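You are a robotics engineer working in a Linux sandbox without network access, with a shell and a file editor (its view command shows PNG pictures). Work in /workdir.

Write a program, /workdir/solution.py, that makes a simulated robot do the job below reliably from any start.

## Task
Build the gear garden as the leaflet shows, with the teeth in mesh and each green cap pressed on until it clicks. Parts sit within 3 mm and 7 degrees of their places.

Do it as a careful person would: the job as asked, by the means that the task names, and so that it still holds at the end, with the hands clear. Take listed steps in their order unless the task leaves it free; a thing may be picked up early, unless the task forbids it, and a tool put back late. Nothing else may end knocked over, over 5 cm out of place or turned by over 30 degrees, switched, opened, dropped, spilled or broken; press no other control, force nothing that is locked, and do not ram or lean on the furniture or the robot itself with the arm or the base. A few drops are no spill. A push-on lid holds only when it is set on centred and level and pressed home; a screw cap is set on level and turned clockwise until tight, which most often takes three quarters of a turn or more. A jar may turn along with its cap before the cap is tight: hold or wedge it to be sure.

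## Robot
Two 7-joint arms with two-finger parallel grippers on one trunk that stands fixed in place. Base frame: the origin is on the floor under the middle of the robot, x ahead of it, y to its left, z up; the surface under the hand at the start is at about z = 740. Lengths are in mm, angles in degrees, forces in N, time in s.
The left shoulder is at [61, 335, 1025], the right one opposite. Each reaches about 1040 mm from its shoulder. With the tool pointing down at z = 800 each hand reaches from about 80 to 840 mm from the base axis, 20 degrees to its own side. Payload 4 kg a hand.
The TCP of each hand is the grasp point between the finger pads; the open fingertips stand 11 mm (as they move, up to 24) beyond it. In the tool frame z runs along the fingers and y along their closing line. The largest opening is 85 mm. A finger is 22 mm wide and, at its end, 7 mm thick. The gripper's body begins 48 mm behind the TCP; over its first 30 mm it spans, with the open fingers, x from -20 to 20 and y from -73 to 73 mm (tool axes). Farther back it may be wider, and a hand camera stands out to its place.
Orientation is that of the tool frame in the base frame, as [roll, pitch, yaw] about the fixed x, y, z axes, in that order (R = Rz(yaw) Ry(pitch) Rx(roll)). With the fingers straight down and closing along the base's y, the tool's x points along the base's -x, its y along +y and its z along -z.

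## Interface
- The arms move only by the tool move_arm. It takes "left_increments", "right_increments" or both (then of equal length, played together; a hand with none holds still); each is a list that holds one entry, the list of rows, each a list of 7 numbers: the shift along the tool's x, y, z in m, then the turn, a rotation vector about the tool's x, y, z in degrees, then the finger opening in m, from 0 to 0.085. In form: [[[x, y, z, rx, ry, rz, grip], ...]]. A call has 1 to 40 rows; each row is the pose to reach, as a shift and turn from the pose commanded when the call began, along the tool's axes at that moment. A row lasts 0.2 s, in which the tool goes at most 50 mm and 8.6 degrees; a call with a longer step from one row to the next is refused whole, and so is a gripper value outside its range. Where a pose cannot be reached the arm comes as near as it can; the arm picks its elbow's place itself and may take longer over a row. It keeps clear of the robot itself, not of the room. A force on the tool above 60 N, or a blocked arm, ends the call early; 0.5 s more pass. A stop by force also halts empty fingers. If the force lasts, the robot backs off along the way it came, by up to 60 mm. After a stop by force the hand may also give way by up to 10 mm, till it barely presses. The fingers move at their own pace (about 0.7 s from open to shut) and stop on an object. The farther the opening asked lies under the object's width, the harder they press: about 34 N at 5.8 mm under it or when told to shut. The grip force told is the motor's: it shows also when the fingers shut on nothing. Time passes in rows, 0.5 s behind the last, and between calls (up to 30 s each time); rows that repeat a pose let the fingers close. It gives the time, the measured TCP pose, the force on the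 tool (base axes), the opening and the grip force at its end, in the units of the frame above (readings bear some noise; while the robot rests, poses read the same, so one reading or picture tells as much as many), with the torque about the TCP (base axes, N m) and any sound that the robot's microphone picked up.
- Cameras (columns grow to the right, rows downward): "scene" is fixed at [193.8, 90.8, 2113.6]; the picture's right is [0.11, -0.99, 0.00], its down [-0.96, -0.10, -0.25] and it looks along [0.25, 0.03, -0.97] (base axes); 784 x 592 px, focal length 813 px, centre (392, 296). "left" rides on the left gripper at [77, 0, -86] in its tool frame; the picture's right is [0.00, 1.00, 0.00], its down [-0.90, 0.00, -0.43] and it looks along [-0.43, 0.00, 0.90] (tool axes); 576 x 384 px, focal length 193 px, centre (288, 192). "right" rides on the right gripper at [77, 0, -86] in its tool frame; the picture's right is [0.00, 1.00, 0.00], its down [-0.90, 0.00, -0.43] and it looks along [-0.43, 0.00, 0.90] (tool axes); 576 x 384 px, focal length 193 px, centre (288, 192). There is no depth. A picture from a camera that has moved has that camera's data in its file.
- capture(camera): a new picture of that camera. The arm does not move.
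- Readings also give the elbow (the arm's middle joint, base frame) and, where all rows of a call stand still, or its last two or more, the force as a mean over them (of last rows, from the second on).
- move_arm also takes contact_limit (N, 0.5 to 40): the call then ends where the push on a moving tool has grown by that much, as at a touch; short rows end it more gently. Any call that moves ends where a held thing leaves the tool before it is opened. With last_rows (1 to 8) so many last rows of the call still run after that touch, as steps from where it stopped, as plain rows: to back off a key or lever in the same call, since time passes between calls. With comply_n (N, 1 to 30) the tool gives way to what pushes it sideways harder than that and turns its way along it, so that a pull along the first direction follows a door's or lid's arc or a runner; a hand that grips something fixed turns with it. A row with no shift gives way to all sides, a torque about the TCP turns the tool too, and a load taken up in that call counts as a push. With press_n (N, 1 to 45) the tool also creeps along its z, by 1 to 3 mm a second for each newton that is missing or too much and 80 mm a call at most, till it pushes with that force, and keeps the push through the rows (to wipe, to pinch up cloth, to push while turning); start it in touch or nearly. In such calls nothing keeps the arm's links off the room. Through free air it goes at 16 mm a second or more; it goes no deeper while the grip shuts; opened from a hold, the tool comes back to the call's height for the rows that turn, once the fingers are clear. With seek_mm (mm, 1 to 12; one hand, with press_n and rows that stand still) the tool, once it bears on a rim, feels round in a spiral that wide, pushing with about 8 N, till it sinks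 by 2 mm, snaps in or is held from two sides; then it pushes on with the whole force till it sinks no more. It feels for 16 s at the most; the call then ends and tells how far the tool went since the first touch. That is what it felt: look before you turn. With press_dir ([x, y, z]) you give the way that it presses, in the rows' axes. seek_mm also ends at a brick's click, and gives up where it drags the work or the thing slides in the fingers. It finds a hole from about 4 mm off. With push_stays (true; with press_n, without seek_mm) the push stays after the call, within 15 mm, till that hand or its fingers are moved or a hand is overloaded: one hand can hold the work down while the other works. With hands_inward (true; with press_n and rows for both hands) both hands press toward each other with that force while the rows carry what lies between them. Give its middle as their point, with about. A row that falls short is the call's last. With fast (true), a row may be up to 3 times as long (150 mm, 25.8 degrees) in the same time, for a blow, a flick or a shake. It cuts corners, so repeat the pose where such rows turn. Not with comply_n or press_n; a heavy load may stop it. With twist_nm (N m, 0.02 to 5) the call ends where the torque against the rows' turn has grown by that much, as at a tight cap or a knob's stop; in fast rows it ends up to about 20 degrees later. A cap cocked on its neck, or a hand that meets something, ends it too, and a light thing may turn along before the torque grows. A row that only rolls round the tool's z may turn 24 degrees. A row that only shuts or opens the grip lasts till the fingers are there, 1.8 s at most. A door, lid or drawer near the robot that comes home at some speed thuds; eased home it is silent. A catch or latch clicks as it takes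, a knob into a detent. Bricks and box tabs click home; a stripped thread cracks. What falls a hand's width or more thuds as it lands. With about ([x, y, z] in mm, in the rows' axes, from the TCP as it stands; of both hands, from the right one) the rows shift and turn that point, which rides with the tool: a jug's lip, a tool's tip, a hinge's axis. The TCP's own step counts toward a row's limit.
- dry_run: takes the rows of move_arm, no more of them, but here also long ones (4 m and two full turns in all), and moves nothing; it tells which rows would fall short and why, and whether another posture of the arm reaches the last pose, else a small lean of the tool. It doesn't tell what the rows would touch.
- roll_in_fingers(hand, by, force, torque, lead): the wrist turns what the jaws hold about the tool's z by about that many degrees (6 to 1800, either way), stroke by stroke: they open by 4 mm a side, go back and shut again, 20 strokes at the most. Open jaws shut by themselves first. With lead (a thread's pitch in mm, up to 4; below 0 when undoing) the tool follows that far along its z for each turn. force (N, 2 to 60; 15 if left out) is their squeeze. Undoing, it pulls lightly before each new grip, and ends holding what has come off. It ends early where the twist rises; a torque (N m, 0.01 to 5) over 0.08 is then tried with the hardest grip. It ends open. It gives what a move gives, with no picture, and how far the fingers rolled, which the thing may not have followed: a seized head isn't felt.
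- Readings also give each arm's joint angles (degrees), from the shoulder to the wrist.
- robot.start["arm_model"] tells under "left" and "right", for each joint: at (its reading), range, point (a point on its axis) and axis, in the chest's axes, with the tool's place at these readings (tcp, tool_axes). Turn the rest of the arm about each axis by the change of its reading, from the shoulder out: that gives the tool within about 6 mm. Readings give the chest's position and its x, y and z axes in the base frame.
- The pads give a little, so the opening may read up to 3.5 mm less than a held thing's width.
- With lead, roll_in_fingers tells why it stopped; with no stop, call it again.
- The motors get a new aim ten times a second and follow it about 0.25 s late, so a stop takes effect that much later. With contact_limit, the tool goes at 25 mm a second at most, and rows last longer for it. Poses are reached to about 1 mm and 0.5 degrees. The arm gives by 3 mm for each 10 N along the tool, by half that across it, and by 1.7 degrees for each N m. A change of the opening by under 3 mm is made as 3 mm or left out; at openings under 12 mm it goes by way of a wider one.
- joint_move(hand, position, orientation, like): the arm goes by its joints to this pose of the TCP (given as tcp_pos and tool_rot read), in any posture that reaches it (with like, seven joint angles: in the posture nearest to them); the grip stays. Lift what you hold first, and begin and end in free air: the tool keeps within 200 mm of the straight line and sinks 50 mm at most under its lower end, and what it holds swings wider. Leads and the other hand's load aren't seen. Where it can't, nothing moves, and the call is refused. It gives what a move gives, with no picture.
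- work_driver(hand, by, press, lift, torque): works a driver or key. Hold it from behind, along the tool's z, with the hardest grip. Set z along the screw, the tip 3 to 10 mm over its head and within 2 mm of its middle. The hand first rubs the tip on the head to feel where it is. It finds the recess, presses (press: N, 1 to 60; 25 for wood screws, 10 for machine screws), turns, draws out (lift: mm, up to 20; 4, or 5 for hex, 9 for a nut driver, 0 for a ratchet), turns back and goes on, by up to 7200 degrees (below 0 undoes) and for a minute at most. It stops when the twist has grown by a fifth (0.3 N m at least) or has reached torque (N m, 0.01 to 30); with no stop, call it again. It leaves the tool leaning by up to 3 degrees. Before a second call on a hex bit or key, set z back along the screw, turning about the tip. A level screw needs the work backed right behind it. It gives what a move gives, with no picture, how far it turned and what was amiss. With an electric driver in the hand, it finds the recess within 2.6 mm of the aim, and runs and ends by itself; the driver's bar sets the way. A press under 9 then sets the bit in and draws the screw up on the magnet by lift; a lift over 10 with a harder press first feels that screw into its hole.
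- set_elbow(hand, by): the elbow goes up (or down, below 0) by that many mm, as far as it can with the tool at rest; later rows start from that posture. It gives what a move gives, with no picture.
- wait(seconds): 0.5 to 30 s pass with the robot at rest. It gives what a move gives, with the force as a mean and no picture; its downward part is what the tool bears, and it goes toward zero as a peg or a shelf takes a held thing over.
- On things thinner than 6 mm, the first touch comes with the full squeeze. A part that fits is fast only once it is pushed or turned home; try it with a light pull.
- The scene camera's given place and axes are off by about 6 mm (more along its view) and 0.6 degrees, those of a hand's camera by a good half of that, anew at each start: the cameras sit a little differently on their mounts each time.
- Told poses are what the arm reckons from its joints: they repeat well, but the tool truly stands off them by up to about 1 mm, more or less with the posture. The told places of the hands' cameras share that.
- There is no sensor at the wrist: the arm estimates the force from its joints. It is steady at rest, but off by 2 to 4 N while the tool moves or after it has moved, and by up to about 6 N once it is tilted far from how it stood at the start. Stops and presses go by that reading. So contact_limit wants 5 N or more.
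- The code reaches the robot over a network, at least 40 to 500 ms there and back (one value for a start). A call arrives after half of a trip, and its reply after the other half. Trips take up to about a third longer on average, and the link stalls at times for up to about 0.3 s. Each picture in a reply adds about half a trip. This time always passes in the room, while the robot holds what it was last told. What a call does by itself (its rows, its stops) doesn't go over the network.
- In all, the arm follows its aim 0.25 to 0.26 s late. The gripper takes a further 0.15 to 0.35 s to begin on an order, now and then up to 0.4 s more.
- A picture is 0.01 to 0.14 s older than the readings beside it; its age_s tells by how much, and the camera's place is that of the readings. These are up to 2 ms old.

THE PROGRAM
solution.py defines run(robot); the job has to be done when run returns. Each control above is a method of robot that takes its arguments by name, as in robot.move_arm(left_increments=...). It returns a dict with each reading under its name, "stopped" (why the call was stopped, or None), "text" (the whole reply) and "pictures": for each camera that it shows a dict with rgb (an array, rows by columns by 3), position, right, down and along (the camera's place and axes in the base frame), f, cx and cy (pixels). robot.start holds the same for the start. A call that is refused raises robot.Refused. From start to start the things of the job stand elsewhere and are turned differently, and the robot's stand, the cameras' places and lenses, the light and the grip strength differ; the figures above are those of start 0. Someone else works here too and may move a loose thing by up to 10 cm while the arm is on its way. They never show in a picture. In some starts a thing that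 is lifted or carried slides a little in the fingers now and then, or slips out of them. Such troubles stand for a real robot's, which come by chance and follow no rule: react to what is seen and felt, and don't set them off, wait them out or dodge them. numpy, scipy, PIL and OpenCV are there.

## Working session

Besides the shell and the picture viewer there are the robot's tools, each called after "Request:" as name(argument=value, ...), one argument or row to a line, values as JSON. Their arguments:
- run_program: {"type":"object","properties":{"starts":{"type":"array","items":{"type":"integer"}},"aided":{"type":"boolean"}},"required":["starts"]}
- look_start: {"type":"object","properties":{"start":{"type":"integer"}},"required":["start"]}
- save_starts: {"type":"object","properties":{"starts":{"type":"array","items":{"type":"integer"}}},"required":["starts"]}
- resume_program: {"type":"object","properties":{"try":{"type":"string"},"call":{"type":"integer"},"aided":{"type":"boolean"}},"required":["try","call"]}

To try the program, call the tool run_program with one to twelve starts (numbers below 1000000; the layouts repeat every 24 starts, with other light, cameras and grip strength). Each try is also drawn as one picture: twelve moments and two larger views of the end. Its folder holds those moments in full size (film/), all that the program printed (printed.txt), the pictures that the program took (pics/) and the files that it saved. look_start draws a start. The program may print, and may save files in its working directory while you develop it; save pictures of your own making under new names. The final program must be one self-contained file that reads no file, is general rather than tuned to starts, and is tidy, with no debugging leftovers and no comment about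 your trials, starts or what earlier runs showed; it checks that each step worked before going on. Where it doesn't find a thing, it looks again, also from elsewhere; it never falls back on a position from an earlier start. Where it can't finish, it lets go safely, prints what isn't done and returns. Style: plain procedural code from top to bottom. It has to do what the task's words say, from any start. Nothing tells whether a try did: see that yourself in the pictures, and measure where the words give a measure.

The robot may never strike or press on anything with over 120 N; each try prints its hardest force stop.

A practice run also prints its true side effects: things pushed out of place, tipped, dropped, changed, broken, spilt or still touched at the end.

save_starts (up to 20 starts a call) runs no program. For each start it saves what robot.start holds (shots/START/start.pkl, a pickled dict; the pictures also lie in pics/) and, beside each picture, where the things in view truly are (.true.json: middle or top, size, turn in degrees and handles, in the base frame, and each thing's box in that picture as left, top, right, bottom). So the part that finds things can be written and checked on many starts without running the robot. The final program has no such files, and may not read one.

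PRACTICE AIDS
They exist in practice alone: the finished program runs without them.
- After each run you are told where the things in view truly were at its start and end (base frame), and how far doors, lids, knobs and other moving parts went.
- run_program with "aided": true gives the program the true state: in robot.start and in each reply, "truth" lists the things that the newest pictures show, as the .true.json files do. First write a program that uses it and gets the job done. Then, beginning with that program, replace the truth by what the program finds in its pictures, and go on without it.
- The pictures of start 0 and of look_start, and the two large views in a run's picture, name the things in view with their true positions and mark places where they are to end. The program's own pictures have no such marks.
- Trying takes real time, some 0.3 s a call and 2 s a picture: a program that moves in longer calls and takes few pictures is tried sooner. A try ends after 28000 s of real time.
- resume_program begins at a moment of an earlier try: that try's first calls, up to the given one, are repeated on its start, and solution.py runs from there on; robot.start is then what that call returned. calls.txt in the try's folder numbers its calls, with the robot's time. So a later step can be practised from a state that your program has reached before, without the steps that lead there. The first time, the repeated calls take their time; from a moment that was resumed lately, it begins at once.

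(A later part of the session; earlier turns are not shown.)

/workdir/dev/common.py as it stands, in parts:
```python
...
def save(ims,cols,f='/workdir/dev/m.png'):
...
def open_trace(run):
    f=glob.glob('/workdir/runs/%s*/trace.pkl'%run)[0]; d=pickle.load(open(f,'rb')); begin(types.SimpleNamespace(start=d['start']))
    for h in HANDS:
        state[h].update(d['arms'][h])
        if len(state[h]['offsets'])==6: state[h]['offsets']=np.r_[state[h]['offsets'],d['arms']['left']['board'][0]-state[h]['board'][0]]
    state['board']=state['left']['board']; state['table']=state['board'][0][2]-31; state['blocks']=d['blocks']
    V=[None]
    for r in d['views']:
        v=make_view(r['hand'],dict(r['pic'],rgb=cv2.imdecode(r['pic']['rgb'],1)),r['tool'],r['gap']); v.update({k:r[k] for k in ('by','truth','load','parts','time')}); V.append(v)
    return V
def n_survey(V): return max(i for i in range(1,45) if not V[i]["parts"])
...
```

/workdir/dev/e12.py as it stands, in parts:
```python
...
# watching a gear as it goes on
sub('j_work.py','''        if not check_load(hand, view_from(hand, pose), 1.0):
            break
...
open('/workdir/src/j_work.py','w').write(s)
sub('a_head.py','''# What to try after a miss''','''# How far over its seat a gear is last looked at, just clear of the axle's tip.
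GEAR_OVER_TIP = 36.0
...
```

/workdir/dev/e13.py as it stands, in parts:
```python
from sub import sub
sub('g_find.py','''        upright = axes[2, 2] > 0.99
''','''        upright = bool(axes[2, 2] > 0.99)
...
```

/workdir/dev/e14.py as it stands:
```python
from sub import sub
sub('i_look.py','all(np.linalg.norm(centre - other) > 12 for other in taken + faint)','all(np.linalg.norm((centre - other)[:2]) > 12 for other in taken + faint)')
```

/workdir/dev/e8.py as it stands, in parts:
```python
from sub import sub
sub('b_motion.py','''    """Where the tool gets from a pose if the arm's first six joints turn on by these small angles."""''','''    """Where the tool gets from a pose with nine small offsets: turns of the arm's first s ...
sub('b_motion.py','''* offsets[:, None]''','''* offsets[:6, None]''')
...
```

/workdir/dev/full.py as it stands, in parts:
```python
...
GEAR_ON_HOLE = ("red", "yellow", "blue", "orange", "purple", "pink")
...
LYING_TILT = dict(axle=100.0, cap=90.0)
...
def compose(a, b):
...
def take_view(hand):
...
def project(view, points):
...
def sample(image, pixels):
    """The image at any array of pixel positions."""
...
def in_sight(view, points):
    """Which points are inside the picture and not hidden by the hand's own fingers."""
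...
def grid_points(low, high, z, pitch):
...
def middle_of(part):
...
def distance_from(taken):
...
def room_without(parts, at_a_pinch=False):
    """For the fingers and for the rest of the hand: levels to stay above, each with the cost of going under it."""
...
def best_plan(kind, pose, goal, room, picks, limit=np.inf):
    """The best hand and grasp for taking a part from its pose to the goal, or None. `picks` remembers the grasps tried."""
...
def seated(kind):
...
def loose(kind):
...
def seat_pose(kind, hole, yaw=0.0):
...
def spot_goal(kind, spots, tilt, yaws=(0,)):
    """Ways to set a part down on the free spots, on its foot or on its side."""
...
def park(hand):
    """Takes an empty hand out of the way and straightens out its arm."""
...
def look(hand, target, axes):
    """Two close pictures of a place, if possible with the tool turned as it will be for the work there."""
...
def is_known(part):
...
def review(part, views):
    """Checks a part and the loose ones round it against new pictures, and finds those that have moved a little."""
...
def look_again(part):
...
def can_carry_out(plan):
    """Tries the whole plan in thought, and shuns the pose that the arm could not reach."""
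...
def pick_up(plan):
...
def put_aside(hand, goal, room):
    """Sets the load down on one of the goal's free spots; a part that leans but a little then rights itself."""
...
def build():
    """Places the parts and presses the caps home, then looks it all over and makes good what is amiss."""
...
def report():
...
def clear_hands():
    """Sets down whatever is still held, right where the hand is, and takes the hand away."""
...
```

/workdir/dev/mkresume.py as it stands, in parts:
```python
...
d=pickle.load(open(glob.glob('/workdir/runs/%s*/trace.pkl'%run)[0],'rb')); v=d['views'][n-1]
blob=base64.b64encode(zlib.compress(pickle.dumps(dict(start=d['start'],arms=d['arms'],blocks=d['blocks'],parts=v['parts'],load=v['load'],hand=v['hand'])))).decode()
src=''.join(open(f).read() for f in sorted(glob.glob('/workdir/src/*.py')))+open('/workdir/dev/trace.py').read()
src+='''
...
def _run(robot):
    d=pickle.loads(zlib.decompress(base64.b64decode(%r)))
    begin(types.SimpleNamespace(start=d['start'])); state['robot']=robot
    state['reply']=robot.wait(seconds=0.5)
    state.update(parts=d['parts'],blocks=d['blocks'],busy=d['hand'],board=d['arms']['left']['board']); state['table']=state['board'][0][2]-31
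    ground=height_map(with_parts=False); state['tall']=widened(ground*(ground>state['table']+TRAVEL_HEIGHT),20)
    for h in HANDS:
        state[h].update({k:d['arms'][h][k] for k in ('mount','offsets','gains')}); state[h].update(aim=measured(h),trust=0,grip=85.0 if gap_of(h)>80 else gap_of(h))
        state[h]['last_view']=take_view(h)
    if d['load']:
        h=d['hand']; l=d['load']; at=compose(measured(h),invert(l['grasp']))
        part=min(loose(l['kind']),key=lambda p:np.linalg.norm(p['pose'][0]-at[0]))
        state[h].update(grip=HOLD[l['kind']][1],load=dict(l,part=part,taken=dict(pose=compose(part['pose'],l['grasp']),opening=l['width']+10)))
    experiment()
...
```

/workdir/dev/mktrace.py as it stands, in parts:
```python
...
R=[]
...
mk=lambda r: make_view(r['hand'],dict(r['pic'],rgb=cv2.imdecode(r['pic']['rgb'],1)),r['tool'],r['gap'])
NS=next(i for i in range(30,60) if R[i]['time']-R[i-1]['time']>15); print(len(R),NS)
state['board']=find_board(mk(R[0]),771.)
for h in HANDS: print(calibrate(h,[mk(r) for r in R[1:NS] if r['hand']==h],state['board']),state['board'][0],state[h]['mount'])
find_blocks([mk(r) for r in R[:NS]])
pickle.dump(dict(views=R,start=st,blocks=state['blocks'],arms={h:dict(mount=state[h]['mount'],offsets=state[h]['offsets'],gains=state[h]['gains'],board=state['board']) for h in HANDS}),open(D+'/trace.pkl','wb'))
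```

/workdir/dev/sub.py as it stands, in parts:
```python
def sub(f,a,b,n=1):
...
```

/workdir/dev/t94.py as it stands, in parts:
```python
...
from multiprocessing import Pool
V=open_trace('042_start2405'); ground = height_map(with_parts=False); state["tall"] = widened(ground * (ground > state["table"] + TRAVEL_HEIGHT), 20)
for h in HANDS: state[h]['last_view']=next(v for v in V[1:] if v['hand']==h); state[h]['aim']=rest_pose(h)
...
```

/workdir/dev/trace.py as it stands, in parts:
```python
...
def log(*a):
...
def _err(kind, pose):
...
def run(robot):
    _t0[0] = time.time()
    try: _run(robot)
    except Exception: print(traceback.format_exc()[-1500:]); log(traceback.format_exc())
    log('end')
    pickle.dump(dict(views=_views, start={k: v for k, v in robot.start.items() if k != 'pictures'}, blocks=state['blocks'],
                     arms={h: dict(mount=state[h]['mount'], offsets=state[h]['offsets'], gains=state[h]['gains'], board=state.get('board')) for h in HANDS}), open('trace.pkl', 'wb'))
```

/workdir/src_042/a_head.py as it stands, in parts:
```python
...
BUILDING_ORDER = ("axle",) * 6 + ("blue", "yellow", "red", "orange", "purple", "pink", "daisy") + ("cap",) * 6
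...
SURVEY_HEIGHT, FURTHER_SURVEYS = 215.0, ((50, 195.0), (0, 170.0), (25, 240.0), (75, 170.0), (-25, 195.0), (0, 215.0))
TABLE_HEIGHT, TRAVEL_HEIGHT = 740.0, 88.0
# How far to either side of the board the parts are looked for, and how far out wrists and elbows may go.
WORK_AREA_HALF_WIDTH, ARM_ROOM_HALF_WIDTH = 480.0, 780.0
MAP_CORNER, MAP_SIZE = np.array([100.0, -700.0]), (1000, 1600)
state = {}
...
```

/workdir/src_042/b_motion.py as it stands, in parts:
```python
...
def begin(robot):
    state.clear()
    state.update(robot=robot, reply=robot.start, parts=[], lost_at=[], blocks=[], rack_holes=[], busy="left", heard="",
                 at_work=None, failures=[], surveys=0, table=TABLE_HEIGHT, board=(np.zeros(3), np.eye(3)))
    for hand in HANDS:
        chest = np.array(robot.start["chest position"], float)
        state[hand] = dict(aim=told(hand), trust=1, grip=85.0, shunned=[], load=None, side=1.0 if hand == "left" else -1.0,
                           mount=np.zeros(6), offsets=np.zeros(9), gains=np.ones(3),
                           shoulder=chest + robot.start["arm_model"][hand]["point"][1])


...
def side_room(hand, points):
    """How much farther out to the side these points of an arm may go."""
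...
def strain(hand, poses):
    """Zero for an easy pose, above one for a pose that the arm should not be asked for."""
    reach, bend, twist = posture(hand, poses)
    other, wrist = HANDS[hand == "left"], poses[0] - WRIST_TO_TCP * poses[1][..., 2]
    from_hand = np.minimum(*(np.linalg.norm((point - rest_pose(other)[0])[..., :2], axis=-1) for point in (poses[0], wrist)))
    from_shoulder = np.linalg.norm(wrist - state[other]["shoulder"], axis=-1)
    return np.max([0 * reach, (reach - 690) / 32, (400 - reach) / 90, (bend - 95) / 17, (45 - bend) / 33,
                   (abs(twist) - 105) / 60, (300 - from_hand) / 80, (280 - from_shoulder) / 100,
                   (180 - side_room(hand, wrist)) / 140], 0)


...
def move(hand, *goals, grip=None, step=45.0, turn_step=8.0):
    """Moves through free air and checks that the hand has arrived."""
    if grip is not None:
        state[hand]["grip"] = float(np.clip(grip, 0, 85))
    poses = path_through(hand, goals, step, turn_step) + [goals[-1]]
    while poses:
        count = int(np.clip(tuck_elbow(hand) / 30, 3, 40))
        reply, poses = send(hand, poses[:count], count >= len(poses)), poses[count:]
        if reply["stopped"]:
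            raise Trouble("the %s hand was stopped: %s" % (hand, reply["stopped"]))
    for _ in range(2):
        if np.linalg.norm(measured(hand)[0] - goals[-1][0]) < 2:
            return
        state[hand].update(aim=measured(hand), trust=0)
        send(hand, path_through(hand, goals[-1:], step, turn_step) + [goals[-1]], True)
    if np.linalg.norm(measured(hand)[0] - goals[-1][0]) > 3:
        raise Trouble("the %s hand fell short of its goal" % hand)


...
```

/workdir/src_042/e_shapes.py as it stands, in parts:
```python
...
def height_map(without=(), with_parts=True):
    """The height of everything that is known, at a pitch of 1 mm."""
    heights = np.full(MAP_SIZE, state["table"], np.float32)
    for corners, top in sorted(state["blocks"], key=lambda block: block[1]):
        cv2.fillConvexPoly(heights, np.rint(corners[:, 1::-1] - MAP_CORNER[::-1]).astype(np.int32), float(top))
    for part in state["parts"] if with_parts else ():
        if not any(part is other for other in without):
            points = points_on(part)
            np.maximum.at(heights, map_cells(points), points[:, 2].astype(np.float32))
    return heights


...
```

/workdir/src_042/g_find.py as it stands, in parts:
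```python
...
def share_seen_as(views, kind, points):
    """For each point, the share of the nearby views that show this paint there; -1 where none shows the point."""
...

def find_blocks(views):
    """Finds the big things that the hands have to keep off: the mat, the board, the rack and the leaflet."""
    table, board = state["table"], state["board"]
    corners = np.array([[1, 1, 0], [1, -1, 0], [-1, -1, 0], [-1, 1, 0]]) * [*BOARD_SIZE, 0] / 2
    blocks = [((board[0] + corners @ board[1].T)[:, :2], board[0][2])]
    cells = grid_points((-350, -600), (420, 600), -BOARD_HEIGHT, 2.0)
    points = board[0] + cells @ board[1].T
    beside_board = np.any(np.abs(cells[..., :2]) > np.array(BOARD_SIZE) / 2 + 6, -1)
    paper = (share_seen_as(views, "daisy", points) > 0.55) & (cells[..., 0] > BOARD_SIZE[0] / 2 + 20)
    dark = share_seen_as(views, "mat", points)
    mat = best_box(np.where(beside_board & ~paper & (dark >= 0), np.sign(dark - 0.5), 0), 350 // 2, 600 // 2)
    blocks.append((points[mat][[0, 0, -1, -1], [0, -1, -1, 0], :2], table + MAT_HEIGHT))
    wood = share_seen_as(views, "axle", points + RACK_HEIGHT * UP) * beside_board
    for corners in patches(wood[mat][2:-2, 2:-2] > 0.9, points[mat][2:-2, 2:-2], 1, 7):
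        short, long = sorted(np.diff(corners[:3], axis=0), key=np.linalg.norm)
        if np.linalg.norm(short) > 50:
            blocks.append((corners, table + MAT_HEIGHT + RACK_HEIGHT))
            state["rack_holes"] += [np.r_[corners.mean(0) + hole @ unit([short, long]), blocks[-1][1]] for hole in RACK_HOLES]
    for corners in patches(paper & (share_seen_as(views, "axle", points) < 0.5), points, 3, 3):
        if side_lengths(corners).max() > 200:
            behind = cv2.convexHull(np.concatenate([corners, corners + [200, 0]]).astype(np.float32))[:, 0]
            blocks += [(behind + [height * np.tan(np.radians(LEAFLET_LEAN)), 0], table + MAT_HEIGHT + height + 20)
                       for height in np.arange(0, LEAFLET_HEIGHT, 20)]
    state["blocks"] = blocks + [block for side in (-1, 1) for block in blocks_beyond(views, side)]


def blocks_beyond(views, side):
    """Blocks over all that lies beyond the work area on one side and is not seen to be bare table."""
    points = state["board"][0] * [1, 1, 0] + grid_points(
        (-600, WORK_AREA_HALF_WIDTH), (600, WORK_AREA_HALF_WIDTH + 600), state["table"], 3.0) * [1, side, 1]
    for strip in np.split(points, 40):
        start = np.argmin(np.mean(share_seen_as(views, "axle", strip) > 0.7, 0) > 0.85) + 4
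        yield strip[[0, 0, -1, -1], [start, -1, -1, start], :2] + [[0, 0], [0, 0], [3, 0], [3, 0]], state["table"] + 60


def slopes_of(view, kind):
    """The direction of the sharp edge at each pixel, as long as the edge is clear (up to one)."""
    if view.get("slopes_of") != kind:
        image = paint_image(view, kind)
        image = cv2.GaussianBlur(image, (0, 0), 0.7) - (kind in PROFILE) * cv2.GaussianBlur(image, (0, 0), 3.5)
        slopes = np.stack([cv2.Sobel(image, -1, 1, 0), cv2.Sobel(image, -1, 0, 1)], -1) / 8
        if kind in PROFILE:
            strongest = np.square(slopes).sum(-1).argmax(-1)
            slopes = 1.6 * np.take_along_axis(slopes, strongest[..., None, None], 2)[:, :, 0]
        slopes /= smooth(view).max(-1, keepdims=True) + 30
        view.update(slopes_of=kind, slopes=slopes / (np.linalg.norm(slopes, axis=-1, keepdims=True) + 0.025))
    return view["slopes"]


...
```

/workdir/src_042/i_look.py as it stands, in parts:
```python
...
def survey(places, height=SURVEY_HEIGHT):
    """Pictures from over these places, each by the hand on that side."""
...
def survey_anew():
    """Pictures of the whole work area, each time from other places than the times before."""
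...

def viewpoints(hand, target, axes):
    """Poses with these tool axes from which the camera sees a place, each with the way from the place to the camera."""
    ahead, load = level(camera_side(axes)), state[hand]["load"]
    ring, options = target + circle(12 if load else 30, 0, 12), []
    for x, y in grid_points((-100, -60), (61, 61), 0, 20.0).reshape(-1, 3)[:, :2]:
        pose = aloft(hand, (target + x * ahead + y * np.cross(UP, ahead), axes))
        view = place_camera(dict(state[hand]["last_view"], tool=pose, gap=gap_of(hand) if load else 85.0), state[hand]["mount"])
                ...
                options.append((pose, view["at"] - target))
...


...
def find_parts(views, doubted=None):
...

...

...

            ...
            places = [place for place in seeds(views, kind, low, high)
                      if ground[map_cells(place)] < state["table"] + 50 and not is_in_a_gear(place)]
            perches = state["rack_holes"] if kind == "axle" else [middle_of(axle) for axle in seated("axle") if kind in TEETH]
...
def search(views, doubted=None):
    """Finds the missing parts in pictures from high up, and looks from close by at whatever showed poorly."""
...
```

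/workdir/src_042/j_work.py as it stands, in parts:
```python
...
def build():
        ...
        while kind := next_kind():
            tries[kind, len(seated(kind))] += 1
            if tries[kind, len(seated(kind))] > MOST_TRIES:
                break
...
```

```bash
cd /workdir/dev; python - <<'E'
from sub import sub
s=open('/workdir/src/g_find.py').read()
a=s.index('def blocks_beyond'); b=s.index('def slopes_of')
s=s[:a]+'''def find_heaps(views):
    """Takes all that lies beside the work area for a heap, unless it is seen to be bare table or is as small as a part."""
    points = grid_points(MAP_CORNER, MAP_CORNER + MAP_SIZE, state["table"], 4.0)
    covered = share_seen_as(views, "axle", points) + share_seen_as(views, "cap", points) < 0.7
    beside = abs(points[..., 1] - state["board"][0][1]) > WORK_AREA_HALF_WIDTH
    heaps = cv2.morphologyEx((covered & beside).astype(np.uint8), cv2.MORPH_CLOSE, np.ones((3, 3)))
    steps = np.clip(np.ceil((distance_from(heaps == 0) - 2) / 4), 0, 3)
    state["heaps"] = cv2.resize(steps * HEAP_HEIGHT / 3, MAP_SIZE[::-1], interpolation=cv2.INTER_NEAREST)


'''+s[b:]
open('/workdir/src/g_find.py','w').write(s)
sub('g_find.py','''    state["blocks"] = blocks + [block for side in (-1, 1) for block in blocks_beyond(views, side)]
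''','''    state["blocks"] = blocks
''')
sub('g_find.py','''for a heap, unless it is seen to be bare table or is as small as a part."""''','''for a heap, unless it is seen to be bare table or a stray cap."""''')
sub('e_shapes.py','''    heights = np.full(MAP_SIZE, state["table"], np.float32)
''','''    heights = state["heaps"] + np.float32(state["table"])
''')
sub('b_motion.py','''table=TABLE_HEIGHT, board=(np.zeros(3), np.eye(3)))''','''table=TABLE_HEIGHT, board=(np.zeros(3), np.eye(3)),
                 heaps=np.zeros(MAP_SIZE, np.float32))''')
sub('b_motion.py','''(180 - side_room(hand, wrist)) / 140], 0)''','''(180 - side_room(hand, wrist)) / 140, (180 - side_room(hand, poses[0])) / 140], 0)''')
sub('a_head.py','''TABLE_HEIGHT, TRAVEL_HEIGHT = 740.0, 88.0
# How far to either side of the board the parts are looked for, and how far out wrists and elbows may go.
''','''# Places round one half of the work area, from the board's middle, to which a dropped part may roll.
OUTSKIRTS = ((190, 330), (190, 470), (190, 610), (50, 610), (-90, 610), (-220, 610),
             (-345, 600), (-345, 490), (-345, 380), (-345, 270), (-345, 160), (-345, 50))
TABLE_HEIGHT, TRAVEL_HEIGHT, HEAP_HEIGHT = 740.0, 88.0, 60.0
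# How far to either side of the board the kit lies about, and how far out the arms may go.
''')
sub('i_look.py','''def viewpoints(''','''def survey_outskirts():
    """Pictures from all round the work area, which also show how far the table is bare there."""
    shift, height = FURTHER_SURVEYS[state["surveys"] % len(FURTHER_SURVEYS)]
    views = survey([state["board"][0] + [x, side * (y - shift / 2), 0] for side in (1, -1) for x, y in OUTSKIRTS], height)
    find_heaps(views)
    return views


def viewpoints(''')
sub('i_look.py','''    for _ in range(2):
        if any(map(missing, BUILDING_ORDER)):
            search(survey_anew())
''','''    for further_survey in (survey_anew, survey_outskirts, survey_anew):
        if any(map(missing, BUILDING_ORDER)):
            search(further_survey())
''')
sub('i_look.py','''    find_blocks(views)
''','''    find_blocks(views)
    find_heaps(views)
''')
sub('i_look.py','''< state["table"] + 50 and''','''< state["table"] + 38 and''')
sub('j_work.py','''            tries[kind, len(seated(kind))] += 1
''','''            tries[kind, len(seated(kind))] += 1 if loose(kind) else 3
''')
sub('/workdir/dev/trace.py',"blocks=state['blocks'],","blocks=state['blocks'], heaps=state['heaps'].astype(np.uint8),")
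sub('/workdir/dev/common.py',"state['blocks']=d['blocks']\n","state['blocks']=d['blocks'] if 'heaps' in d else [b for b in d['blocks'] if abs(b[1]-state['table']-60)>.01]\n    if 'heaps' in d: state['heaps']=d['heaps'].astype(np.float32)\n")
E
cat > t97.py <<'E'
from common import *
ims=[]
for run in sys.argv[1:]:
    V=open_trace(run); NS=36 if '042' in run else n_survey(V); t=time.time(); find_heaps(V[1:NS+1]); print(run,time.time()-t,state['heaps'].dtype,np.unique(state['heaps']))
    P=grid_points(MAP_CORNER,MAP_CORNER+MAP_SIZE,state['table'],2.5); acc=np.zeros(P.shape); w=np.zeros(P.shape[:2])
    for v in V[1:NS+1]:
        d=np.linalg.norm((P-v['at'])[...,:2],axis=-1); m=d<330; k=in_sight(v,P[m])/(d[m]+40)**6; acc[m]+=k[:,None]*sample(v['rgb'],project(v,P[m])); w[m]+=k
    im=(acc/np.maximum(w,1e-30)[...,None]).astype(np.uint8); H=cv2.resize(height_map(with_parts=False)-state['table'],im.shape[1::-1],interpolation=0)
    for l,c in ((15,(0,255,0)),(35,(255,255,0)),(55,(255,0,0))): cv2.drawContours(im,cv2.findContours((H>l).astype(np.uint8),cv2.RETR_LIST,1)[0],-1,c,1)
    ims.append(im[::-1,::-1])
save(ims,2)
E
rm -f m.png; timeout 550 python t97.py 042_start2405 040_start130 034_start129 040_start149
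```

```text
042_start2405 2.0857627391815186 float32 [-0. 20. 40. 60.]
040_start130 2.332548141479492 float32 [-0. 20. 40. 60.]
034_start129 2.3556509017944336 float32 [-0. 20. 40. 60.]
040_start149 2.3311071395874023 float32 [-0. 20. 40. 60.]
```

View /workdir/dev/m.png

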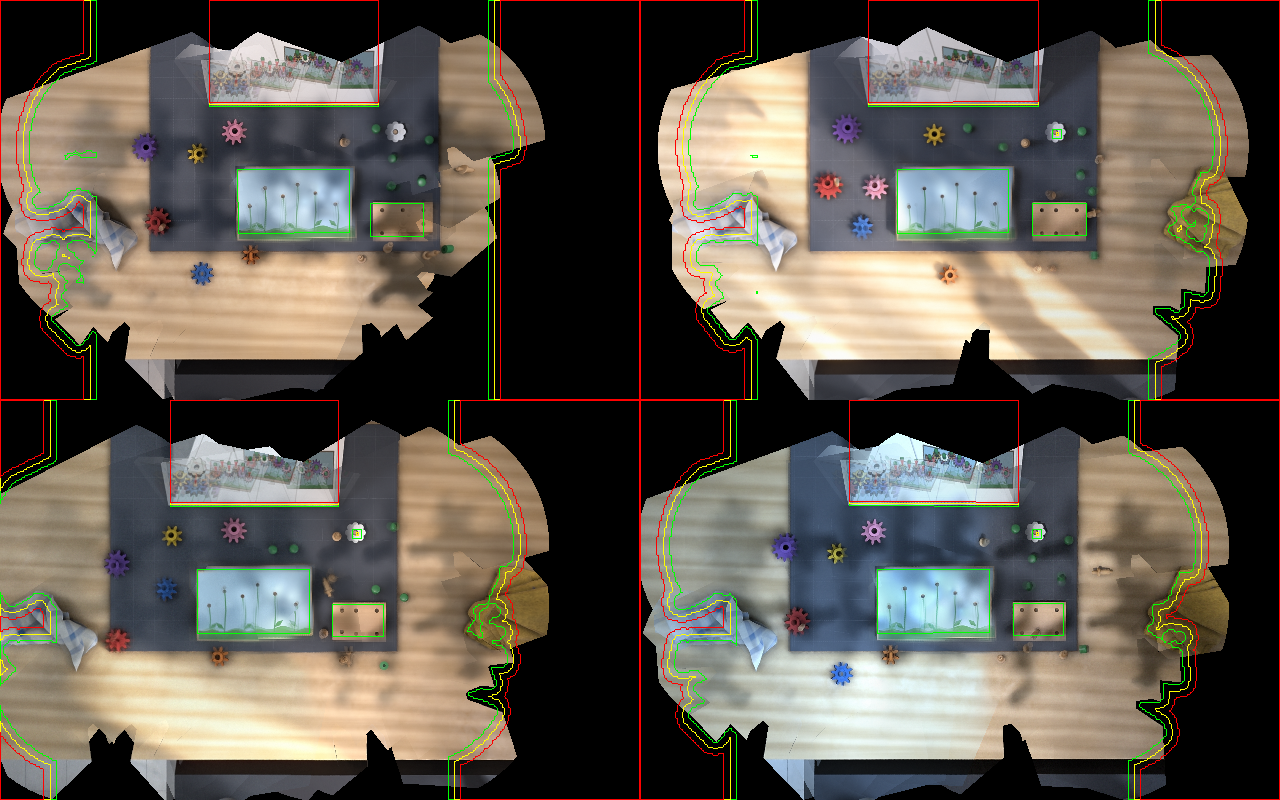

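```bash
cd /workdir/dev; python - <<'E'
from sub import sub
sub('g_find.py','cv2.MORPH_CLOSE, np.ones((3, 3)))\n    steps','cv2.MORPH_CLOSE, np.ones((7, 7)))\n    steps')
sub('/workdir/dev/mktrace.py',"NS=next(i for i in range(30,60) if R[i]['time']-R[i-1]['time']>15)","NS=41")
sub('/workdir/dev/mktrace.py',"find_blocks([mk(r) for r in R[:NS]])","find_blocks([mk(r) for r in R[:NS]]); find_heaps([mk(r) for r in R[:NS]])")
sub('/workdir/dev/mktrace.py',"blocks=state['blocks'],","blocks=state['blocks'],heaps=state['heaps'].astype(np.uint8),")
sub('/workdir/dev/mkresume.py',"blocks=d['blocks'],parts=v","blocks=d['blocks'],heaps=d['heaps'],parts=v")
sub('/workdir/dev/mkresume.py',"state.update(parts=d['parts'],","state.update(heaps=d['heaps'].astype(np.float32),parts=d['parts'],")
sub('/workdir/dev/t94.py',"V=open_trace('042_start2405');","V=open_trace('042_start2405'); state['heaps']*=0;")
E
timeout 200 python mktrace.py 042_start2405; OMP_NUM_THREADS=1 timeout 370 python t94.py "[views_for([B+[x,s*y,0] for s in (1,-1) for x,y in OUTSKIRTS],170.)]"
```

```text
1053 41
True [595.5  164.52 771.95] [ 3.98 -0.53 -2.69 -0.03  0.28  0.28]
True [595.5  164.52 771.95] [-1.15 -0.3  -7.01  0.3   0.29 -0.05]
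[23]
      934 864 794 724 654 584 514 444 374 304 234 164  94  24 -45-115-185-255-325-395-465-535-605
1000  0.0 0.0 0.0 0L0 0L0 0L4 0L4 0L0  ##  ##  ##  ##  ##  ##  ## 0.0 0L3 0L3 0L3 0L3 0L3 0L4 0.0 
 940  0.0 0L0 0L0 0L2 0L4 0L4 0L4 0.0  ##  ##  ##  ##  ##  ##  ## 0L0 0L4 0L3 0L3 0L3 0L4 0L4 0.0 
 880  0L0 1L0 2L4 2L4 3L4 3L4 2L4 2L0  ##  ##  ##  ##  ##  ##  ## 2L0 2L4 3L3 3L3 2L3 2L4 1L4 0L0 
 820  0L0 1L2 2L4 2L4 4L4 3L4 2L4 2L4 1L0 1L0 0L3 0L4 0L4 1L4 1L4 2L4 2L4 3L4 3L4 2L4 2L4 1L4 0L0 
 700  0L0 2L4 2L4 2L4 2L4 2L4 0L4 0L4 0L4 0L4 0L4 0L4 0L4 1L4 1L4 0L4 1L4 1L4 2L4 1L4 1L4 1L4 0L0 
 580  0L0 1L4 2L4 3L4 2L4 1L4 0L4 0L4 0L4 1L0 0L4 0L4 0L4 0L4 0L4 0L4 0L4 2L4 1L4 2L4 3L4 2L4 0L0 
 460  0L0 2L4 2L4 3L4 2L4 2L4 1L4 1L4 0L3 1L3 1L4 2L4 1L4 2L4 2L4 1L4 2L4 2L4 2L4 2L4 2L4 2L4 0L0 
 380  0L0 2L4 4L4 5L4 4L4 2L4 1L4 1L4 2L4 2L4 2L4 3L4 2L4 2L4 3L4 1L4 2L4 2L4 2L4 3L4 2L4 1L4 0L0 
 320  0L0 2L4 4L4 4L4 4L4 2L4 2L4 1L4 2L4 2L4 2L4 3L4 2L4 3L4 3L4 2L4 3L4 2L4 2L4 2L4 1L4 1L4 0L0 
 260  0L0 3L4 3L4 3L4 3L4 2L4 3L4 3L4 2L4 2L4 2L4 4L4 3L4 3L4 3L4 3L4 3L4 2L4 2L4 1L4 0L4 0L4 0.4 
 215  0L0 3L4 3L4 2L4 3L4 3L4 3L4 3L4 2L4 3L4 2L4 3L4 2L4 2L4 3L4 3L4 4L4 3L4 3L4 1L4 1L4 0.4 0.0 
```

```bash
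cd /workdir; awk '$2>1530 && $2<1660' runs/042_start2405/calls.txt | awk '{printf "%s:%s:%s ", $1,$2,substr($4,1,4)}' | cut -c1-3000
```

```text
1430:1530.6:move 1431:1530.8:capt 1432:1531.2:dry_ 1433:1531.4:dry_ 1434:1533.3:move 1435:1533.5:capt 1436:1533.9:dry_ 1437:1534.1:dry_ 1438:1535.8:move 1439:1536.0:capt 1440:1536.3:dry_ 1441:1536.5:dry_ 1442:1538.5:move 1443:1538.7:capt 1444:1539.0:dry_ 1445:1539.2:dry_ 1446:1542.3:move 1447:1542.6:capt 1448:1542.9:dry_ 1449:1543.1:dry_ 1450:1544.8:move 1451:1545.0:capt 1452:1545.4:dry_ 1453:1545.6:dry_ 1454:1549.0:move 1455:1549.2:capt 1456:1549.5:dry_ 1457:1549.7:dry_ 1458:1551.6:move 1459:1551.8:capt 1460:1552.2:dry_ 1461:1552.4:dry_ 1462:1553.9:move 1463:1554.1:capt 1464:1554.5:dry_ 1465:1554.7:dry_ 1466:1556.6:move 1467:1556.8:capt 1468:1557.1:dry_ 1469:1557.4:dry_ 1470:1560.7:move 1471:1560.9:capt 1472:1561.2:dry_ 1473:1565.2:move 1474:1566.5:join 1475:1566.7:dry_ 1476:1566.9:dry_ 1477:1569.4:move 1478:1571.1:move 1479:1571.3:capt 1480:1571.6:dry_ 1481:1571.8:dry_ 1482:1573.7:move 1483:1573.9:capt 1484:1574.3:dry_ 1485:1574.5:dry_ 1486:1576.5:move 1487:1576.8:capt 1488:1577.1:dry_ 1489:1577.3:dry_ 1490:1579.0:move 1491:1579.2:capt 1492:1579.5:dry_ 1493:1579.7:dry_ 1494:1581.7:move 1495:1581.9:capt 1496:1582.4:dry_ 1497:1582.6:dry_ 1498:1585.5:move 1499:1586.7:move 1500:1586.9:capt 1501:1587.2:dry_ 1502:1587.4:dry_ 1503:1589.0:move 1504:1589.2:capt 1505:1589.5:dry_ 1506:1589.7:dry_ 1507:1591.4:move 1508:1593.5:move 1509:1594.5:move 1510:1594.8:capt 1511:1595.1:dry_ 1512:1595.3:dry_ 1513:1597.3:move 1514:1597.5:capt 1515:1604.6:dry_ 1516:1604.8:dry_ 1517:1607.5:move 1518:1608.4:move 1519:1608.6:capt 1520:1609.0:dry_ 1521:1609.2:dry_ 1522:1611.1:move 1523:1611.4:capt 1524:1611.7:dry_ 1525:1611.9:dry_ 1526:1613.8:move 1527:1614.0:capt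 1528:1614.3:dry_ 1529:1614.6:dry_ 1530:1616.1:move 1531:1616.3:capt 1532:1616.6:dry_ 1533:1616.8:dry_ 1534:1618.8:move 1535:1619.0:capt 1536:1619.3:dry_ 1537:1619.5:dry_ 1538:1622.5:move 1539:1623.6:move 1540:1623.8:capt 1541:1624.1:dry_ 1542:1624.3:dry_ 1543:1625.9:move 1544:1626.1:capt 1545:1626.5:dry_ 1546:1626.7:dry_ 1547:1628.5:move 1548:1630.7:move 1549:1631.6:move 1550:1631.8:capt 1551:1632.1:dry_ 1552:1632.4:dry_ 1553:1634.3:move 1554:1634.5:capt 1555:1634.8:dry_ 1556:1637.4:move 1557:1638.3:move 1558:1639.6:join 1559:1639.8:dry_ 1560:1640.0:dry_ 1561:1642.6:move 1562:1642.8:capt 1563:1643.2:dry_ 1564:1643.4:dry_ 1565:1645.5:move 1566:1645.7:capt 1567:1646.1:dry_ 1568:1646.3:dry_ 1569:1649.2:move 1570:1649.5:capt 1571:1649.8:dry_ 1572:1650.0:dry_ 1573:1651.5:move 1574:1651.8:capt 1575:1652.1:dry_ 1576:1652.3:dry_ 1577:1655.4:move 1578:1655.7:capt 1579:1656.0:dry_ 1580:1656.3:dry_ 1581:1658.2:move 1582:1658.4:capt 1583:1658.8:dry_ 1584:1659.0:dry_ 
```

```bash
cd /workdir/dev; cat > x8.py <<'E'
def experiment():
    mk=lambda k,h,y=0: dict(kind=k,pose=compose(state['board'],seat_pose(k,h,y)),hole=h,support=.8,clicked=False)
    state['parts']=[mk('axle',h) for h in range(6)]+[mk(k,h,y) for h,(k,y) in enumerate(zip(GEAR_ON_HOLE,(-108,40,112,40,126,-34)))]+[mk('daisy',2,-40)]+[mk('cap',h) for h in range(1,6)]
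    build(); clear_hands(); report()
E
python mkresume.py 042_start2405 40 x8.py
```

```text
(no output)
```

Request:
resume_program(
  try="042_start2405",
  call=1474,
  aided=true,
)

```text
start 2405: the program ran to its end; ended at 2431 s after 866 calls; force stops 0; side effects: none; picture: runs/045_start2405/film.png
truly, at the start (base frame, mm): wooden axle middle [471.0, -65.0, 774.0], turned -32.0 degrees; red gear middle [547.0, 505.0, 770.0], turned -117.0 degrees; wooden axle middle [523.0, -97.0, 781.0], turned -90.0 degrees; yellow gear middle [716.0, 409.0, 761.0], turned 164.0 degrees; wooden axle middle [670.0, -256.0, 748.0], turned 9.0 degrees; blue gear middle [414.0, 394.0, 748.0], turned -101.0 degrees; wooden axle middle [457.0, -159.0, 765.0], turned 86.0 degrees; orange gear middle [457.0, 272.0, 758.0], turned -21.0 degrees; wooden axle middle [448.0, -6.0, 765.0], turned 70.0 degrees; purple gear middle [730.0, 538.0, 759.0], turned -156.0 degrees; wooden axle middle [741.0, 45.0, 774.0], turned 102.0 degrees; pink gear middle [765.0, 316.0, 761.0], turned -42.0 degrees; daisy disc middle [763.0, -95.0, 765.0], turned -90.0 degrees; axle cap middle [628.0, -74.0, 757.0], turned -1.0 degrees; axle cap middle [746.0, -170.0, 757.0], turned 61.0 degrees; axle cap middle [651.0, -153.0, 757.0], turned 21.0 degrees
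truly, at the end (base frame, mm): red gear middle [586.0, 268.0, 796.0], turned -108.0 degrees; yellow gear middle [625.0, 235.0, 787.0], turned 41.0 degrees; blue gear middle [609.0, 192.0, 783.0], turned 112.0 degrees; orange gear middle [639.0, 157.0, 787.0], turned 40.0 degrees; purple gear middle [617.0, 111.0, 787.0], turned 127.0 degrees; pink gear middle [591.0, 62.0, 787.0], turned -34.0 degrees; daisy disc middle [610.0, 192.0, 795.0], turned -40.0 degrees; axle cap middle [625.0, 235.0, 809.0], turned 6.0 degrees; axle cap middle [591.0, 61.0, 809.0], turned 81.0 degrees; axle cap middle [617.0, 111.0, 809.0], turned 38.0 degrees; axle cap middle [586.0, 268.0, 809.0], turned -19.0 degrees; axle cap middle [609.0, 192.0, 809.0], turned 94.0 degrees; axle cap middle [638.0, 157.0, 809.0], turned -31.0 degrees; yellow t-shirt middle [570.0, -475.0, 762.0], its own corners (two of the hem, then the upper outer ends) [[520.0, -498.0, 743.0], [574.0, -469.0, 742.0], [603.0, -537.0, 741.0], [526.0, -360.0, 741.0]], the middle of its top edge [615.0, -440.0, 742.0], 22% lying open; towel middle [534.0, 690.0, 764.0], its own corners [[489.0, 815.0, 741.0], [589.0, 708.0, 741.0], [419.0, 608.0, 745.0], [560.0, 799.0, 767.0]], 16% lying open; axle holder middle [548.0, -97.0, 759.0], turned -90.0 degrees
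Setback: no way was found to fetch the cap
Setback: no way was found to fetch the cap
Setback: a cap has not clicked
Setback: a cap has not clicked
Setback: a cap has not clicked
Setback: a cap has not clicked
The gear garden is built.
```

```bash
cd /workdir; cut -c1-220 runs/045_start2405/log.txt | head -70
```

```text
 1654   90   found 0.80 axle [585.4 267.6 783.9] t0 h0 err [ 0.4 -1.4  0.9] t0
 1654   90   found 0.80 axle [624.4 234.7 783.9] t0 h0 err [ 0.4 -1.3  0.9] t0
 1654   90   found 0.80 axle [608.6 191.4 783.9] t0 h0 err [ 0.6 -0.6  0.9] t0
 1654   90   found 0.80 axle [638.2 156.3 783.9] t0 h0 err [ 1.2 -0.7  0.9] t0
 1654   90   found 0.80 axle [616.7 110.1 783.9] t0 h0 err [ 0.7 -0.9  0.9] t0
 1654   90   found 0.80 axle [590.5  60.8 783.9] t0 h0 err [ 0.5 -1.2  0.9] t0
 1654   90   found 0.80 red [585.4 267.6 787.9] t0 h-108 err [ 0.4 -1.4  0.9] t0 yaw 0.1
 1654   90   found 0.80 yellow [624.4 234.7 787.9] t0 h40 err [ 0.4 -1.3  0.9] t0 yaw 0.1
 1654   90   found 0.80 blue [608.6 191.4 783.9] t0 h112 err [ 0.6 -1.6  0.9] t0 yaw 0.1
 1654   90   found 0.80 orange [638.2 156.3 787.9] t0 h40 err [ 1.2 -0.7  0.9] t0 yaw 0.1
 1654   90   found 0.80 purple [616.7 110.1 787.9] t0 h126 err [ 0.7 -0.9  0.9] t0 yaw -0.9
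 1654   90   found 0.80 pink [590.5  60.8 787.9] t0 h-34 err [ 0.5 -1.2  0.9] t0 yaw 0.1
 1654   90   found 0.80 daisy [608.6 191.4 795.9] t0 h-40 err [-0.4 -1.6  0.9] t0 yaw 0.1
 1654   90   found 0.80 cap [624.4 234.7 810.9] t0 h0
 1654   90   found 0.80 cap [608.6 191.4 810.9] t0 h0
 1654   90   found 0.80 cap [638.2 156.3 810.9] t0 h0
 1654   90   found 0.80 cap [616.7 110.1 810.9] t0 h0 err [ 0.7 -0.9  0.9] t0
 1654   90   found 0.80 cap [590.5  60.8 810.9] t0 h0 err [ 0.5 -1.2  0.9] t0
 1654   90   found 0.85 cap [773.8 -39.1 754. ] t0 h-154
 1654   90 find_parts 24 views, to #26 missing {}
 1654   92 DRAWN False cap [773.8 -39.1 754. ] t0 h-154
 1654   92 TROUBLE in checked_plan no way was found to fetch the cap
 1680  112    refit #28 True 0.83 cap [771.8 -40.1 758.5] t0 h-155
 1680  112 find_parts 2 views, to #28 missing {}
 1680  113 TROUBLE in checked_plan no way was found to fetch the cap
 1696  124    refit #30 True 0.74 cap [771.7 -40.  757.5] t0 h170
 1696  124 find_parts 2 views, to #30 missing {}
 1696  126 PLAN cap right cost 4.4 pick [769.  -39.5 779.1] lean 25^ side -10 open 30.0 | place [584.  265.2 832.6] lean 25^ side 60 0  w 20.0
 1709  133    grip 0.0 -> 19.5 27.3
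 1714  139    in hand #32 19.5 cap [567.1 235.9 836.9] t0 h87 | moved [0.3 0.  0.4] [-0.  -0.3 -0.3] 
 1714  139    seat 0 offset [-0.4 -0.1 -0. ]
 1720  147    lower short -0.5 xy [0.5 0. ] F [-0.6  1.   0.2]
 1727  153    refit #35 True 0.84 cap [585.2 267.6 810.8] t0 h94
 1727  153 find_parts 2 views, to #35 missing {}
 1742  163    lower short 1.6 xy [0.2 0.2] F [-1.9  1.2  5.2]
 1747  178    send left {'press_n': 22.0} [591.6  60.4 841.6] F [-4.   0.5 22. ] gap 0.0  ['heard: snap']
 1753  185    lower short 1.6 xy [ 1.1 -0.6] F [-1.3  3.3  3.8]
 1757  194    send left {'press_n': 16.0} [618.  110.  841.5] F [-1.2  3.  14.3] gap 0.0  ['heard: snap']
 1763  201    lower short 1.4 xy [-0.   0.3] F [-1.8 -0.2  2.5]
 1768  216    send left {'press_n': 22.0} [639.3 155.8 841.2] F [-2.5  0.3 21.9] gap 0.0  ['heard: snap']
 1790  260 TROUBLE in press_cap a cap has not clicked
 1815  310 TROUBLE in press_cap a cap has not clicked
 1825  317    lower short 1.4 xy [0.5 0.6] F [-1.8  2.5  2.6]
 1828  327    send left {'press_n': 16.0} [586.4 267.5 841.4] F [-2.7  4.2 14.1] gap 0.0  ['heard: snap']
 1849  369 TROUBLE in press_cap a cap has not clicked
 1875  417 TROUBLE in press_cap a cap has not clicked
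 1884  423    refit #37 True 0.86 cap [586.4 267.5 809.7] t0 h166
 1888  426    refit #39 False 0.80 cap [624.4 234.7 810.9] t0 h0
 1894  431    refit #41 False 0.80 cap [624.4 234.7 810.9] t0 h0
 1902  437    refit #43 False 0.80 cap [624.4 234.7 810.9] t0 h0
 1902  437    forget cap [624.4 234.7 810.9] t0 h0 1
 1909  442    refit #45 False 0.80 cap [608.6 191.4 810.9] t0 h0
 1915  446    refit #47 False 0.80 cap [608.6 191.4 810.9] t0 h0
 1923  452    refit #49 False 0.80 cap [608.6 191.4 810.9] t0 h0
 1923  452    forget cap [608.6 191.4 810.9] t0 h0 2
 1938  464 inspected
 1951  476 find_parts 5 views, to #60 missing {'cap': 2}
 1966  488 find_parts 5 views, to #65 missing {'cap': 2}
 2059  558   found 0.75 cap [627.7 -75.7 758.9] t0 h175 err [-0.3 -1.7  1.9] t0
 2059  558 find_parts 24 views, to #91 missing {'cap': 1}
 2134  617   found 0.68 cap [219.2  -6.5 749.8] t90 h32
 2134  617 find_parts 23 views, to #114 missing {}
 2154  629    refit #116 True 0.67 cap [218.4  -6.3 749.7] t90 h30
 2154  629 find_parts 2 views, to #116 missing {}
 2154  630 PLAN cap right cost 8.4 pick [229.8   0.3 769.5] lean 20v side 30 open 30.0 | place [395.  134.2 769.8] lean 54^ side 160 None  w 20.0
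 2166  637    grip 0.0 -> 19.9 27.5
 2181  652    lower short 0.2 xy [ 0.3 -0.5] F [0.6 1.9 2.5]
 2202  666    refit #119 True 0.73 cap [628.6 -74.3 758.6] t0 h153 err [ 0.6 -0.3  1.6] t0
 2202  666 find_parts 2 views, to #119 missing {}
 2202  667 PLAN cap left cost 2.0 pick [626.6 -73.7 778.7] lean 5^ side -17 open 30.0 | place [622.3 235.  831.1] lean 5^ side -10 1  w 20.0
```

```bash
cd /workdir; cut -c1-200 runs/045_start2405/log.txt | sed -n 71,110p; cd dev; cat > x9.py <<'E'
def scatter(kind,places):
    for x,y,yaw in places:
        keep=state['heaps']; state['heaps']=keep*0; spot=np.array([x,y,state['table']]); plan=None
        for part in loose(kind):
            look_again(part)
            if not is_known(part): continue
            room=room_without([part]); goal=spot_goal(kind,[spot],LYING_TILT[kind],yaw)
            plan=best_plan(kind,part['pose'],goal,room,{})
            if plan and can_carry_out(plan): break
            plan=None
        if not plan: log('NO SCATTER',x,y); state['heaps']=keep; continue
        plan['part']=part; review(part,look(plan['hand'],middle_of(part),plan['pick']['pose'][1]))
        plan=dict(best_plan(kind,part['pose'],goal,room,{}),part=part); pick_up(plan); put_aside(plan['hand'],goal,room)
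        take_view(plan['hand']); log('SCATTERED',_err(kind,part['pose'])); state['parts']=[p for p in state['parts'] if p is not part]; state['heaps']=keep
    park(state['busy'])
def experiment():
    mk=lambda k,h,y=0: dict(kind=k,pose=compose(state['board'],seat_pose(k,h,y)),hole=h,support=.8,clicked=False)
    state['parts']=[mk('axle',h) for h in range(6)]+[mk(k,h,y) for h,(k,y) in enumerate(zip(GEAR_ON_HOLE,(-108,40,112,40,126,-34)))]+[mk('daisy',2,-40)]+[mk('cap',h) for h in range(3,6)]
    search(survey([np.array([x,y,760.]) for x,y in ((630,-75),(700,-50),(770,-40))]))
    scatter('cap',[(540,-338,range(0,360,30)),(880,-230,range(0,360,30))])
    build(); clear_hands(); report()
E
python mkresume.py 042_start2405 40 x9.py
```

```text
 2213  673    grip 0.0 -> 19.9 26.5
 2218  679    in hand #121 19.9 cap [546.6 248.6 837. ] t1 h9 err [-0.4 -0.4  1. ] t0 | moved [-0.5  0.   0.1] [ 0.  -0.8  0. ] 
 2218  679    seat 1 offset [ 0.9 -0.3 -0. ]
 2223  686    lower short 0.1 xy [0.3 0.1] F [-0.7 -0.7  0.1]
 2231  693    refit #124 True 0.81 cap [625.3 234.3 810.7] t0 h179 err [ 0.3 -0.7  0.7] t0
 2231  693 find_parts 2 views, to #124 missing {}
 2319  757 find_parts 24 views, to #148 missing {}
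 2333  766    refit #150 True 0.73 cap [383.7 137.3 748.9] t0 h149
 2333  766 find_parts 2 views, to #150 missing {}
 2333  766 PLAN cap left cost 2.3 pick [385.5 136.2 769. ] lean 5v side -31 open 30.0 | place [610.6 190.7 831.1] lean 5v side -20 2  w 20.0
 2344  772    grip 0.0 -> 19.9 26.5
 2348  777    in hand #152 19.9 cap [537.  232.6 836.7] t0 h-21 | moved [-0.5 -0.   0.2] [ 0.  -0.3 -0. ] 
 2348  777    seat 2 offset [ 1.3  0.7 -0. ]
 2355  784    lower short 6.0 xy [ 0.9 -0.4] F [-1.1  2.5  2. ]
 2357  788    lower short 6.0 xy [-0.1  0.1] F [0.2 3.2 3.2]
 2360  793    lower short 5.3 xy [ 0.3 -0.2] F [-0.2  3.2 -1.1]
 2362  797    lower short 6.0 xy [ 0.6 -0.3] F [0.9 3.9 1.2]
 2365  802    lower short 5.2 xy [0.3 0. ] F [1.6 3.1 0.7]
 2368  808    lower short 0.3 xy [-0.8  0.3] F [0.8 3.4 1.4]
 2376  815    refit #155 True 0.75 cap [609.8 191.3 810.9] t0 h106
 2376  815 find_parts 2 views, to #155 missing {}
 2381  819    lower short 1.6 xy [0.1 0.1] F [-1.3  1.2  4.3]
 2386  834    send left {'press_n': 22.0} [609.1 191.2 841.5] F [-0.9  1.7 21.9] gap 0.0  ['heard: snap']
 2392  842    lower short 1.5 xy [-0.2 -0.2] F [0.2 1.2 2.8]
 2396  851    send left {'press_n': 16.0} [625.4 234.2 841.6] F [-1.1  1.2 14.7] gap 0.0  ['heard: snap']
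 2412  866    refit #161 True 0.77 cap [609.5 191.6 809.6] t0 h150
 2426  878 inspected
 2431  881 end
```

Request:
resume_program(
  try="042_start2405",
  call=1474,
  aided=true,
)

```text
start 2405: the program ran to its end; ended at 1641 s after 67 calls; force stops 0; side effects: gears cap3 is still touched; picture: runs/046_start2405/film.png
truly, at the start (base frame, mm): wooden axle middle [471.0, -65.0, 774.0], turned -32.0 degrees; red gear middle [547.0, 505.0, 770.0], turned -117.0 degrees; wooden axle middle [523.0, -97.0, 781.0], turned -90.0 degrees; yellow gear middle [716.0, 409.0, 761.0], turned 164.0 degrees; wooden axle middle [670.0, -256.0, 748.0], turned 9.0 degrees; blue gear middle [414.0, 394.0, 748.0], turned -101.0 degrees; wooden axle middle [457.0, -159.0, 765.0], turned 86.0 degrees; orange gear middle [457.0, 272.0, 758.0], turned -21.0 degrees; wooden axle middle [448.0, -6.0, 765.0], turned 70.0 degrees; purple gear middle [730.0, 538.0, 759.0], turned -156.0 degrees; wooden axle middle [741.0, 45.0, 774.0], turned 102.0 degrees; pink gear middle [765.0, 316.0, 761.0], turned -42.0 degrees; daisy disc middle [763.0, -95.0, 765.0], turned -90.0 degrees; axle cap middle [628.0, -74.0, 757.0], turned -1.0 degrees; axle cap middle [746.0, -170.0, 757.0], turned 61.0 degrees; axle cap middle [651.0, -153.0, 757.0], turned 21.0 degrees
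truly, at the end (base frame, mm): red gear middle [585.0, 269.0, 796.0], turned -108.0 degrees; wooden axle middle [585.0, 269.0, 783.0], turned -94.0 degrees; yellow gear middle [624.0, 236.0, 787.0], turned 40.0 degrees; wooden axle middle [624.0, 236.0, 783.0], turned 133.0 degrees; blue gear middle [608.0, 193.0, 783.0], turned 112.0 degrees; wooden axle middle [590.0, 62.0, 783.0], turned 82.0 degrees; orange gear middle [637.0, 157.0, 787.0], turned 40.0 degrees; purple gear middle [616.0, 111.0, 787.0], turned 127.0 degrees; wooden axle middle [608.0, 192.0, 783.0], turned 152.0 degrees; pink gear middle [590.0, 62.0, 787.0], turned -34.0 degrees; daisy disc middle [609.0, 193.0, 795.0], turned -40.0 degrees; axle cap middle [628.0, -74.0, 757.0], turned -1.0 degrees; axle cap middle [590.0, 62.0, 810.0], turned 81.0 degrees; axle cap middle [616.0, 111.0, 810.0], turned 38.0 degrees; axle cap middle [772.0, -39.0, 837.0], turned -91.0 degrees; axle cap middle [219.0, -5.0, 750.0], turned -60.0 degrees
Traceback (most recent call last):
  File "solution.py", line 2343, in run
    try: _run(robot)
         ~~~~^^^^^^^
  File "solution.py", line 2363, in _run
    experiment()
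    ~~~~~~~~~~^^
  File "solution.py", line 2385, in experiment
    scatter('cap',[(540,-338,range(0,360,30)),(880,-230,range(0,360,30))])
    ~~~~~~~^^^^^^^^^^^^^^^^^^^^^^^^^^^^^^^^^^^^^^^^^^^^^^^^^^^^^^^^^^^^^^^
  File "solution.py", line 2378, in scatter
    plan=dict(best_plan(kind,part['pose'],goal,room,{}),part=part); pick_up(plan); put_aside(plan['hand'],goal,room)
                                                                                   ~~~~~~~~~^^^^^^^^^^^^^^^^^^^^^^^^
  File "solution.py", line 2294, in g
    try: r = f(*a, **k)
             ~^^^^^^^^^
  File "solution.py", line 2114, in put_aside
    part, place = state[hand]["load"]["part"], place_for_load(hand, goal, room)
                                               ~~~~~~~~~~~~~~^^^^^^^^^^^^^^^^^^
  File "solution.py", line 2033, in place_for_load
    raise Trouble("there is no way to set the %s down" % NAMES[load["part"]["kind"]])
<run_path>.Trouble: there is no way to set the cap down
```

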